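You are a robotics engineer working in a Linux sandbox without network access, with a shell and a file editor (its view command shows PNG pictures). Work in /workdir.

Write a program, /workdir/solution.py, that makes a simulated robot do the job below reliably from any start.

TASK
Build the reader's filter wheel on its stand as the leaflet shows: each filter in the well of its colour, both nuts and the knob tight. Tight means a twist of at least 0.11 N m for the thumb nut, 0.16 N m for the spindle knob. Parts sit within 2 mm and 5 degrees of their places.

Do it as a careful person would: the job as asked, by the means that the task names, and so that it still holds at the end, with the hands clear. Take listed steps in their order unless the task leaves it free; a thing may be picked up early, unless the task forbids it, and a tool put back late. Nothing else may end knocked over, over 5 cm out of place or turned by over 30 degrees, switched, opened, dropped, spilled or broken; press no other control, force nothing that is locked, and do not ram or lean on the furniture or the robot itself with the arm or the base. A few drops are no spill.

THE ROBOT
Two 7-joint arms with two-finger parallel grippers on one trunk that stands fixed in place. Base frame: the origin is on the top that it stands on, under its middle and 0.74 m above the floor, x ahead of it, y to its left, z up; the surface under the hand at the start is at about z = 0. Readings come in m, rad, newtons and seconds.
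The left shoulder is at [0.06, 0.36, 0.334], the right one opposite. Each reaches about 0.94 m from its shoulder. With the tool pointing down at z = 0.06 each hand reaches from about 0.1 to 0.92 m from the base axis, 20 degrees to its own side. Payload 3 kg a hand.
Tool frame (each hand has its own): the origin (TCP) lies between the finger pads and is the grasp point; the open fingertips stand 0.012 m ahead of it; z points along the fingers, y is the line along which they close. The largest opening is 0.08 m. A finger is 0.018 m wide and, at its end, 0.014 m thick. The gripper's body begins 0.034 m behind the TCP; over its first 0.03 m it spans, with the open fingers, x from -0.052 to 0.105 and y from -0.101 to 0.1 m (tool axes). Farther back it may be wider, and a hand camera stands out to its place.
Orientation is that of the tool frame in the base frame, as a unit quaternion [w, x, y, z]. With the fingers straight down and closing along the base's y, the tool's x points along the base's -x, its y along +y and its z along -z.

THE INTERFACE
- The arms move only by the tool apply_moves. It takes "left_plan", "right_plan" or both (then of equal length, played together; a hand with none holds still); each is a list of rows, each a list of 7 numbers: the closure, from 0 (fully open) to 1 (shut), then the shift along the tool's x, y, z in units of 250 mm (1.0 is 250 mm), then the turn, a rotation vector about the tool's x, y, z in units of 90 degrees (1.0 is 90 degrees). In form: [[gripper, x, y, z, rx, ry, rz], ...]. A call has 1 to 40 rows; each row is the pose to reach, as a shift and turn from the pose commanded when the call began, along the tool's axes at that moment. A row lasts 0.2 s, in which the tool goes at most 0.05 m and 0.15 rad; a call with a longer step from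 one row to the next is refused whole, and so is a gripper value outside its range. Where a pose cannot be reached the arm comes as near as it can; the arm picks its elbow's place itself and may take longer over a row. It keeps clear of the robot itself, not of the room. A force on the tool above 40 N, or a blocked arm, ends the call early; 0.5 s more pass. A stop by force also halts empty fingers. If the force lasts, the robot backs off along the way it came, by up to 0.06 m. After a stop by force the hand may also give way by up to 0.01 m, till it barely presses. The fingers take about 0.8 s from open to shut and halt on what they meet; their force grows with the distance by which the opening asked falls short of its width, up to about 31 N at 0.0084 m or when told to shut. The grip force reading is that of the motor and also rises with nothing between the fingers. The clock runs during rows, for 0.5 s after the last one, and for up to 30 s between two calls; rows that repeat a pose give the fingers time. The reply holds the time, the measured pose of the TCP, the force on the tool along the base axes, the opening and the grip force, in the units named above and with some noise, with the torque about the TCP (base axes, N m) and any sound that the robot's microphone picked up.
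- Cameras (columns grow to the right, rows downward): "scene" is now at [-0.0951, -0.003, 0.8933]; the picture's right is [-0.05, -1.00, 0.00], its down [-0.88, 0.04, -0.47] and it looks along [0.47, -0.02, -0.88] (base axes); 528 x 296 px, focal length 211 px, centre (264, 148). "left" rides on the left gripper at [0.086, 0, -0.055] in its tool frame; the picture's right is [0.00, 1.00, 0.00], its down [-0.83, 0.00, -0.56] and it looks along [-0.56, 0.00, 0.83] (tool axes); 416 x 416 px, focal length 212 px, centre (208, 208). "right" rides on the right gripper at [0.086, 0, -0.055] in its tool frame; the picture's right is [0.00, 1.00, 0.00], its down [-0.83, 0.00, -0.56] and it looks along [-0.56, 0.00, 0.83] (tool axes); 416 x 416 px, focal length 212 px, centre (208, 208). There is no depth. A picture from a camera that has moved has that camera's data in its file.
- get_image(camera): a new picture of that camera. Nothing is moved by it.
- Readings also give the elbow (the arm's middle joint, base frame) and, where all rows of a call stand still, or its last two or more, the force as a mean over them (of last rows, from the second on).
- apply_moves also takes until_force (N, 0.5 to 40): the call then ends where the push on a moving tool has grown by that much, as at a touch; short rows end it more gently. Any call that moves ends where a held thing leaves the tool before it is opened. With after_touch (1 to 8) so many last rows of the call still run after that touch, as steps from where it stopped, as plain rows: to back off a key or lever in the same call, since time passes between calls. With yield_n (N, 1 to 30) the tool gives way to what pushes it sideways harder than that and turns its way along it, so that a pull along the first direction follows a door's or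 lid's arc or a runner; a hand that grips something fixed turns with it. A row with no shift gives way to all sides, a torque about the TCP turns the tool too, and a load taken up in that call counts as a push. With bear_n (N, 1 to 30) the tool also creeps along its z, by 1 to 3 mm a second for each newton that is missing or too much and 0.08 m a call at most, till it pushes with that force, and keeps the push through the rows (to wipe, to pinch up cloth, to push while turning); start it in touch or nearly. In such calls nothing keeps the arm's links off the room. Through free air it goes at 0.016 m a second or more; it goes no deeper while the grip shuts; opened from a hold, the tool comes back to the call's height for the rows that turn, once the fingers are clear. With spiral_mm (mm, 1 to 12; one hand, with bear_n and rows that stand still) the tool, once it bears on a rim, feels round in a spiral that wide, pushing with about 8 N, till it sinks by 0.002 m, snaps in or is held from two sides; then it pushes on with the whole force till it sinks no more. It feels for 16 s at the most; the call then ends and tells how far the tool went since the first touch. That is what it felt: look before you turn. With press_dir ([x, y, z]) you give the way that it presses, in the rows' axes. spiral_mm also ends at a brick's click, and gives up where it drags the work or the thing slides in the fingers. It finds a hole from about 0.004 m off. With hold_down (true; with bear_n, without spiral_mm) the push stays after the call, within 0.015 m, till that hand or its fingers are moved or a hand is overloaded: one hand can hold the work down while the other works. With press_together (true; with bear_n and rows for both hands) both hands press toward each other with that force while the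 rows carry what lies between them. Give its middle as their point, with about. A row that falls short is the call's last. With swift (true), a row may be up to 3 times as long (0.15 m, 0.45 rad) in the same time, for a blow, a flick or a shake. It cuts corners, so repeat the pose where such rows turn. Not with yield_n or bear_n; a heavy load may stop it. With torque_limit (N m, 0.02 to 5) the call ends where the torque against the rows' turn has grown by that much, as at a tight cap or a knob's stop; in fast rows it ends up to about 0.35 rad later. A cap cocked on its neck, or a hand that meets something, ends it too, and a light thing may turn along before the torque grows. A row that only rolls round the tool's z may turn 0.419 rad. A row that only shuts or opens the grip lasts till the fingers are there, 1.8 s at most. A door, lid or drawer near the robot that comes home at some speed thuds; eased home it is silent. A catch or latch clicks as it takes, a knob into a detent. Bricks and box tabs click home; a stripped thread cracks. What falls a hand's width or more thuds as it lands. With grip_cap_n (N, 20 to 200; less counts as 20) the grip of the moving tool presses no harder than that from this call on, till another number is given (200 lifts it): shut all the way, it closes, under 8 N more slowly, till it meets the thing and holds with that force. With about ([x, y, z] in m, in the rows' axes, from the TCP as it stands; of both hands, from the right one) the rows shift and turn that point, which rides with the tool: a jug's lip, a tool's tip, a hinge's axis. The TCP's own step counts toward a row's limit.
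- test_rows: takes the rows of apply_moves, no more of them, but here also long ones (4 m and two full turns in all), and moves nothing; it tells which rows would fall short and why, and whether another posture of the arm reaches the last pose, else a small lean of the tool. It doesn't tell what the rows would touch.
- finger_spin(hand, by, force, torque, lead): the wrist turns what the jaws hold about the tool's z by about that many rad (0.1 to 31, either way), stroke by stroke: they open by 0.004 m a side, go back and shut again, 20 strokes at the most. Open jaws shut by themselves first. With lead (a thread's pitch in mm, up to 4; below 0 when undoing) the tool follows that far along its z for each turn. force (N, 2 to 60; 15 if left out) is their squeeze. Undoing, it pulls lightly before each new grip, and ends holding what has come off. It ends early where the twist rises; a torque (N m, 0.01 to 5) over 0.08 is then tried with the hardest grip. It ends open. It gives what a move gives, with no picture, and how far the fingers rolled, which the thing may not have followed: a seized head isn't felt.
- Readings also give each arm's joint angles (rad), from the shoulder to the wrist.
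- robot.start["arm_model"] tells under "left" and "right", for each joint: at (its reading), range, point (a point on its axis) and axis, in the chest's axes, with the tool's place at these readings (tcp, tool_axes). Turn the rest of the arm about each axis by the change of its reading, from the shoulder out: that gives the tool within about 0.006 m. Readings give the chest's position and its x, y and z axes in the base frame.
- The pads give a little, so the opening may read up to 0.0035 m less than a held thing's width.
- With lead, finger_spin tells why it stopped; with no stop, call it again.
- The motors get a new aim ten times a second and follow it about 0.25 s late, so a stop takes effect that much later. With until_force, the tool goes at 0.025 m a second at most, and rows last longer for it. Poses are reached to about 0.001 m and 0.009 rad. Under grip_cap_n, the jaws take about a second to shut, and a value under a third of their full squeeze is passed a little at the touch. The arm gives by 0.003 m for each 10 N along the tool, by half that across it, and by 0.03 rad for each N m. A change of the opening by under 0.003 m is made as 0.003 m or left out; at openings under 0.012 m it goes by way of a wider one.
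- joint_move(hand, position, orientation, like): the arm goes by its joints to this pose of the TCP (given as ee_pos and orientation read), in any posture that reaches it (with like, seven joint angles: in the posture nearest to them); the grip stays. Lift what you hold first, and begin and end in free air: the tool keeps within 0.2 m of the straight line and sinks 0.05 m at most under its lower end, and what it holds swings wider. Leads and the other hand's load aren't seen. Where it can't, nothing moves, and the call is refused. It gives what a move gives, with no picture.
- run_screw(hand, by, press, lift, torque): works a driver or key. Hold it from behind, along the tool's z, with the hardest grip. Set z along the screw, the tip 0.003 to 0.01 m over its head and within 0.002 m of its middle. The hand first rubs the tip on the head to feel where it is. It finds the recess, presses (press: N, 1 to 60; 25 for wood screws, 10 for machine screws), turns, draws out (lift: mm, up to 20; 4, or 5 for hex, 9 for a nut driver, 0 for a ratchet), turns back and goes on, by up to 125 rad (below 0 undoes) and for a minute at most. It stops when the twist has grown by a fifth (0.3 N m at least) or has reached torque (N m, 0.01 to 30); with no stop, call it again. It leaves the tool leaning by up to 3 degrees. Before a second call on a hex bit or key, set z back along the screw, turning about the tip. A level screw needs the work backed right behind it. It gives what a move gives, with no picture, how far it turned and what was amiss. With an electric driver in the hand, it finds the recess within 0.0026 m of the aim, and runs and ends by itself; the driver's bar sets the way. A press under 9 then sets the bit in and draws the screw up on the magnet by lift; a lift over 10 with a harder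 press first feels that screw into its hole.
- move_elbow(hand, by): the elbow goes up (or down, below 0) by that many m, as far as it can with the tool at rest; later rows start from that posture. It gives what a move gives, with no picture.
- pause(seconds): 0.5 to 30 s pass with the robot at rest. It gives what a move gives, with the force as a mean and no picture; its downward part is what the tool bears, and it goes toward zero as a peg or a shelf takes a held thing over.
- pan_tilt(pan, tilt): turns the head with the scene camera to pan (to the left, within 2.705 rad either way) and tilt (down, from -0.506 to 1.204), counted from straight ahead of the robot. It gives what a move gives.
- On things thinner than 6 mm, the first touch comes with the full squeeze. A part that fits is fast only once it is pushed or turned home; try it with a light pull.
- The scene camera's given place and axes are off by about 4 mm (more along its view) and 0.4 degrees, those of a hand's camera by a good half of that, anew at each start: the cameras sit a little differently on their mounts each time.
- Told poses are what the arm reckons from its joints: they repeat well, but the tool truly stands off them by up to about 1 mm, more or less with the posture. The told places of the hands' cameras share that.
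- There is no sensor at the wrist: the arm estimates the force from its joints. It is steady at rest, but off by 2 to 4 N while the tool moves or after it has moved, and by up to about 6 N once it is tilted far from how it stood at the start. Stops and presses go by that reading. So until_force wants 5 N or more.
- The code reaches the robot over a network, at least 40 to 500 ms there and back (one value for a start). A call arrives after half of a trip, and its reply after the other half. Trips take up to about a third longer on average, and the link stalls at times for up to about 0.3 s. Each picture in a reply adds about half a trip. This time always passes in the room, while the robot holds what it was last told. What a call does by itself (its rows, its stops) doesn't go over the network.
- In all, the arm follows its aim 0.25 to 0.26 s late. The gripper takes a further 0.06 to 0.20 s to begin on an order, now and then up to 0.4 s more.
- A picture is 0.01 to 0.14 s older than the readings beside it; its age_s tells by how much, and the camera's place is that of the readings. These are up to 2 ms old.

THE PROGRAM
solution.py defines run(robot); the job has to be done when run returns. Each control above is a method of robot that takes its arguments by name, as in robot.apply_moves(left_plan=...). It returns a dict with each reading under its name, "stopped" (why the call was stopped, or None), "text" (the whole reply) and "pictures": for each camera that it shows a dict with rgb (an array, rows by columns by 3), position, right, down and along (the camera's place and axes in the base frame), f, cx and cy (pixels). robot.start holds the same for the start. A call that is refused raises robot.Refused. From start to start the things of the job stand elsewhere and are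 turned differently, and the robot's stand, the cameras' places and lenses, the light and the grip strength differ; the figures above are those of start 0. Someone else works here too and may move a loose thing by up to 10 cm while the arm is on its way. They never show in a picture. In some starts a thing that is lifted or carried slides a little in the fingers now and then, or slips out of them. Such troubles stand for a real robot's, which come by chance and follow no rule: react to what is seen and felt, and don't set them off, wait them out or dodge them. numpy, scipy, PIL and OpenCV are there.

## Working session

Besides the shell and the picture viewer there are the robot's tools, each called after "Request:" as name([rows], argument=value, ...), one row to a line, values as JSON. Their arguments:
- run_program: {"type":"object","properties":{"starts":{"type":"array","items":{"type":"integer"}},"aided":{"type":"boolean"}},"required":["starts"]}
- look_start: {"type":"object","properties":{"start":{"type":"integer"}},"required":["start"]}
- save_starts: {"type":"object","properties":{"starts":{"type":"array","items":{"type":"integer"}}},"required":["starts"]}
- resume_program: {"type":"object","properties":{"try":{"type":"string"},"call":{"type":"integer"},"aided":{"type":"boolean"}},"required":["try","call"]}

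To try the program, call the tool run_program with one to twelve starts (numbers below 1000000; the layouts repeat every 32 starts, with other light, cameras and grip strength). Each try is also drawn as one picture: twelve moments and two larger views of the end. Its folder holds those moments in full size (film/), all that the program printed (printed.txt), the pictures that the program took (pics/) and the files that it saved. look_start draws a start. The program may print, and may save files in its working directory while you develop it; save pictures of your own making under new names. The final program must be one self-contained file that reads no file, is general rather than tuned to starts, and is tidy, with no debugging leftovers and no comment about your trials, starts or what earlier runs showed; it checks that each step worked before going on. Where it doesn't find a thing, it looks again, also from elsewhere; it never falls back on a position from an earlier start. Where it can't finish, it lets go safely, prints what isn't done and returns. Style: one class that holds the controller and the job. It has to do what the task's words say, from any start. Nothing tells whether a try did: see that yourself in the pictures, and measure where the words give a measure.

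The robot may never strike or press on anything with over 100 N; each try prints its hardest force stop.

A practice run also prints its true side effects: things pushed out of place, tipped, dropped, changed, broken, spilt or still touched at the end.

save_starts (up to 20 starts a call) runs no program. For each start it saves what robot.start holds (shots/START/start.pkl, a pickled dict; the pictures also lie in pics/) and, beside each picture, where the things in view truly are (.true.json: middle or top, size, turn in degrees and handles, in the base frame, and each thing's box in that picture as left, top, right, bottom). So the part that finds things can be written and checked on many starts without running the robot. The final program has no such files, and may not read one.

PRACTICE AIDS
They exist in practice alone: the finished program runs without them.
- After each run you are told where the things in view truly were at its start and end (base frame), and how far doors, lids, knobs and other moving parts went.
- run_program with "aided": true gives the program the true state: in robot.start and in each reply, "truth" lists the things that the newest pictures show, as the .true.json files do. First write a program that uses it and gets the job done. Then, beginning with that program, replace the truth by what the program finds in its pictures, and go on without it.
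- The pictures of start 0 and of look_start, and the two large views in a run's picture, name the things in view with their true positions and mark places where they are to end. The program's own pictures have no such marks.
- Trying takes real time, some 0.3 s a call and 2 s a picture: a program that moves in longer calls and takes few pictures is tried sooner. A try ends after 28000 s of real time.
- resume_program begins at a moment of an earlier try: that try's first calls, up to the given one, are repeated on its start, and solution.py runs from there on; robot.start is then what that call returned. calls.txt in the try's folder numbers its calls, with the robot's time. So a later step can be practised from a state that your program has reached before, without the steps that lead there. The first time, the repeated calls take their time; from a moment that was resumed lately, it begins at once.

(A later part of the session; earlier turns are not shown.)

View /workdir/runs/045_start86/film.png

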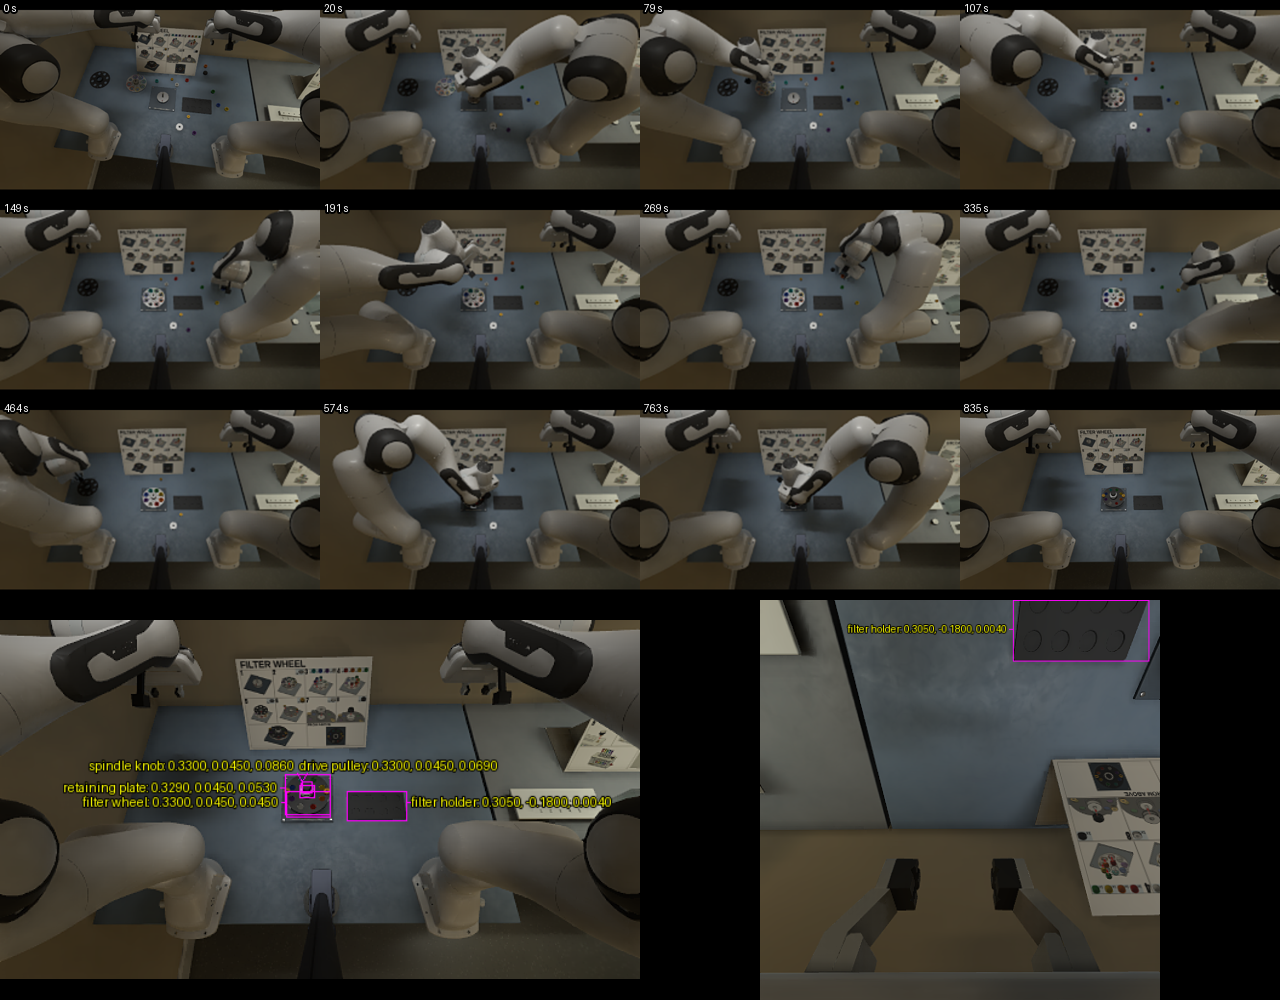

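```bash
cd /workdir; cat dev/fin2.py | head -60
```

```text
# contact sheet of unaided runs: the wheel after the last filter, seen from above (x up, y left)
import sys,glob,json,cv2,numpy as np
def load(f):
    j=json.load(open(f)); P=np.array(j['position'])*1000; R=np.stack([j['right'],j['down'],j['along']],1)
    h=R[:2,2]/np.linalg.norm(R[:2,2]); return P,R,j,np.r_[P[:2]+86*h,P[2]-55]
ims=[]
for r in sorted(glob.glob(f'runs/{sys.argv[1]}*')):
    F=sorted([f for f in glob.glob(r+'/pics/*.json') if 'true' not in f and 'scene' not in f],key=lambda f:int(f.split('/')[-1].split('_')[0]))
    L=[load(f) for f in F]; S=L[-1][3][:2]; S=np.round((S-(0,45))/(10,10))*10+(0,45)
    W=[np.array(w) for w in ((48,20),(20,48),(-20,48),(-48,20),(-48,-20),(-20,-48),(20,-48),(48,-20))]
    K=[k for k,l in enumerate(L) if k>20 and min(np.linalg.norm(l[3][:2]-S-w) for w in W)<5 and 120<l[3][2]<140]
    if not K: print(r,'none',S); continue
    k=K[-1]; P,R,j,_=L[k]; g=np.arange(-80,80,.4); G=np.stack(np.meshgrid(-g,-g,indexing='ij'),-1); X=np.dstack([G+S,np.full(G.shape[:2],40.)])
    c=(X-P)@R; uv=(j['f']*c[...,:2]/c[...,2:]+(j['cx']-.5,j['cy']-.5)).astype(np.float32)
    im=cv2.remap(cv2.imread(F[k][:-4]+'png').astype(np.float32),uv,None,cv2.INTER_CUBIC).clip(0)
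    im=np.clip(255*(im/np.percentile(im,97))**.7,0,255).astype(np.uint8); cv2.putText(im,r[9:],(5,20),0,.6,(0,255,255)); ims.append(im)
while len(ims)%4: ims.append(ims[0]*0)
cv2.imwrite('v/pp.png',np.vstack([np.hstack(ims[i:i+4]) for i in range(0,len(ims),4)]))
```

```bash
cd /workdir; timeout 60 python3 dev/fin2.py 045; timeout 60 python3 - <<'E'
import cv2,numpy as np,glob,json
a=cv2.imread('v/pp.png')[:,:400]
a=cv2.resize(a,(700,700),interpolation=cv2.INTER_CUBIC)
b=cv2.imread('runs/045_start86/pics/538_right.png').astype(np.float32)
b=np.clip(255*(b/np.percentile(b,99))**.7,0,255).astype(np.uint8)
b=cv2.resize(b,(700,700),interpolation=cv2.INTER_CUBIC)
cv2.imwrite('v/last86.png',np.hstack([a,b]))
E
```

```text
(no output)
```

View /workdir/v/last86.png

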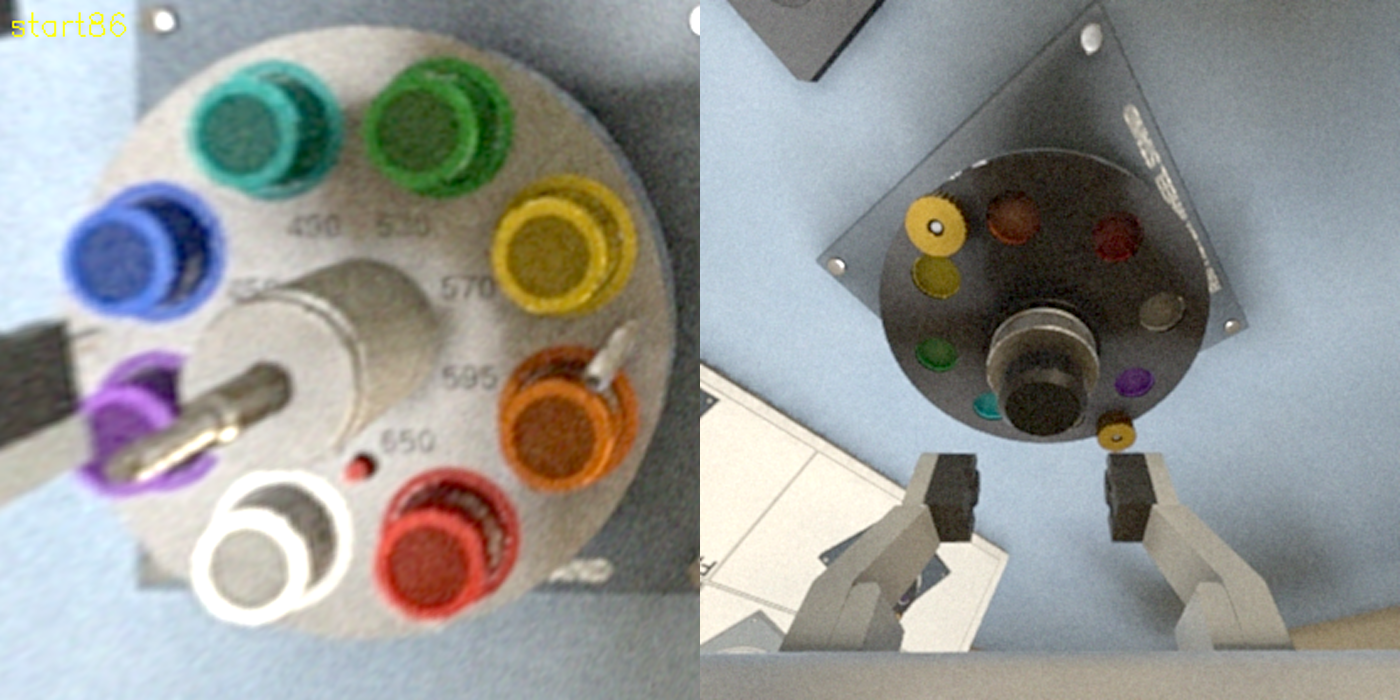

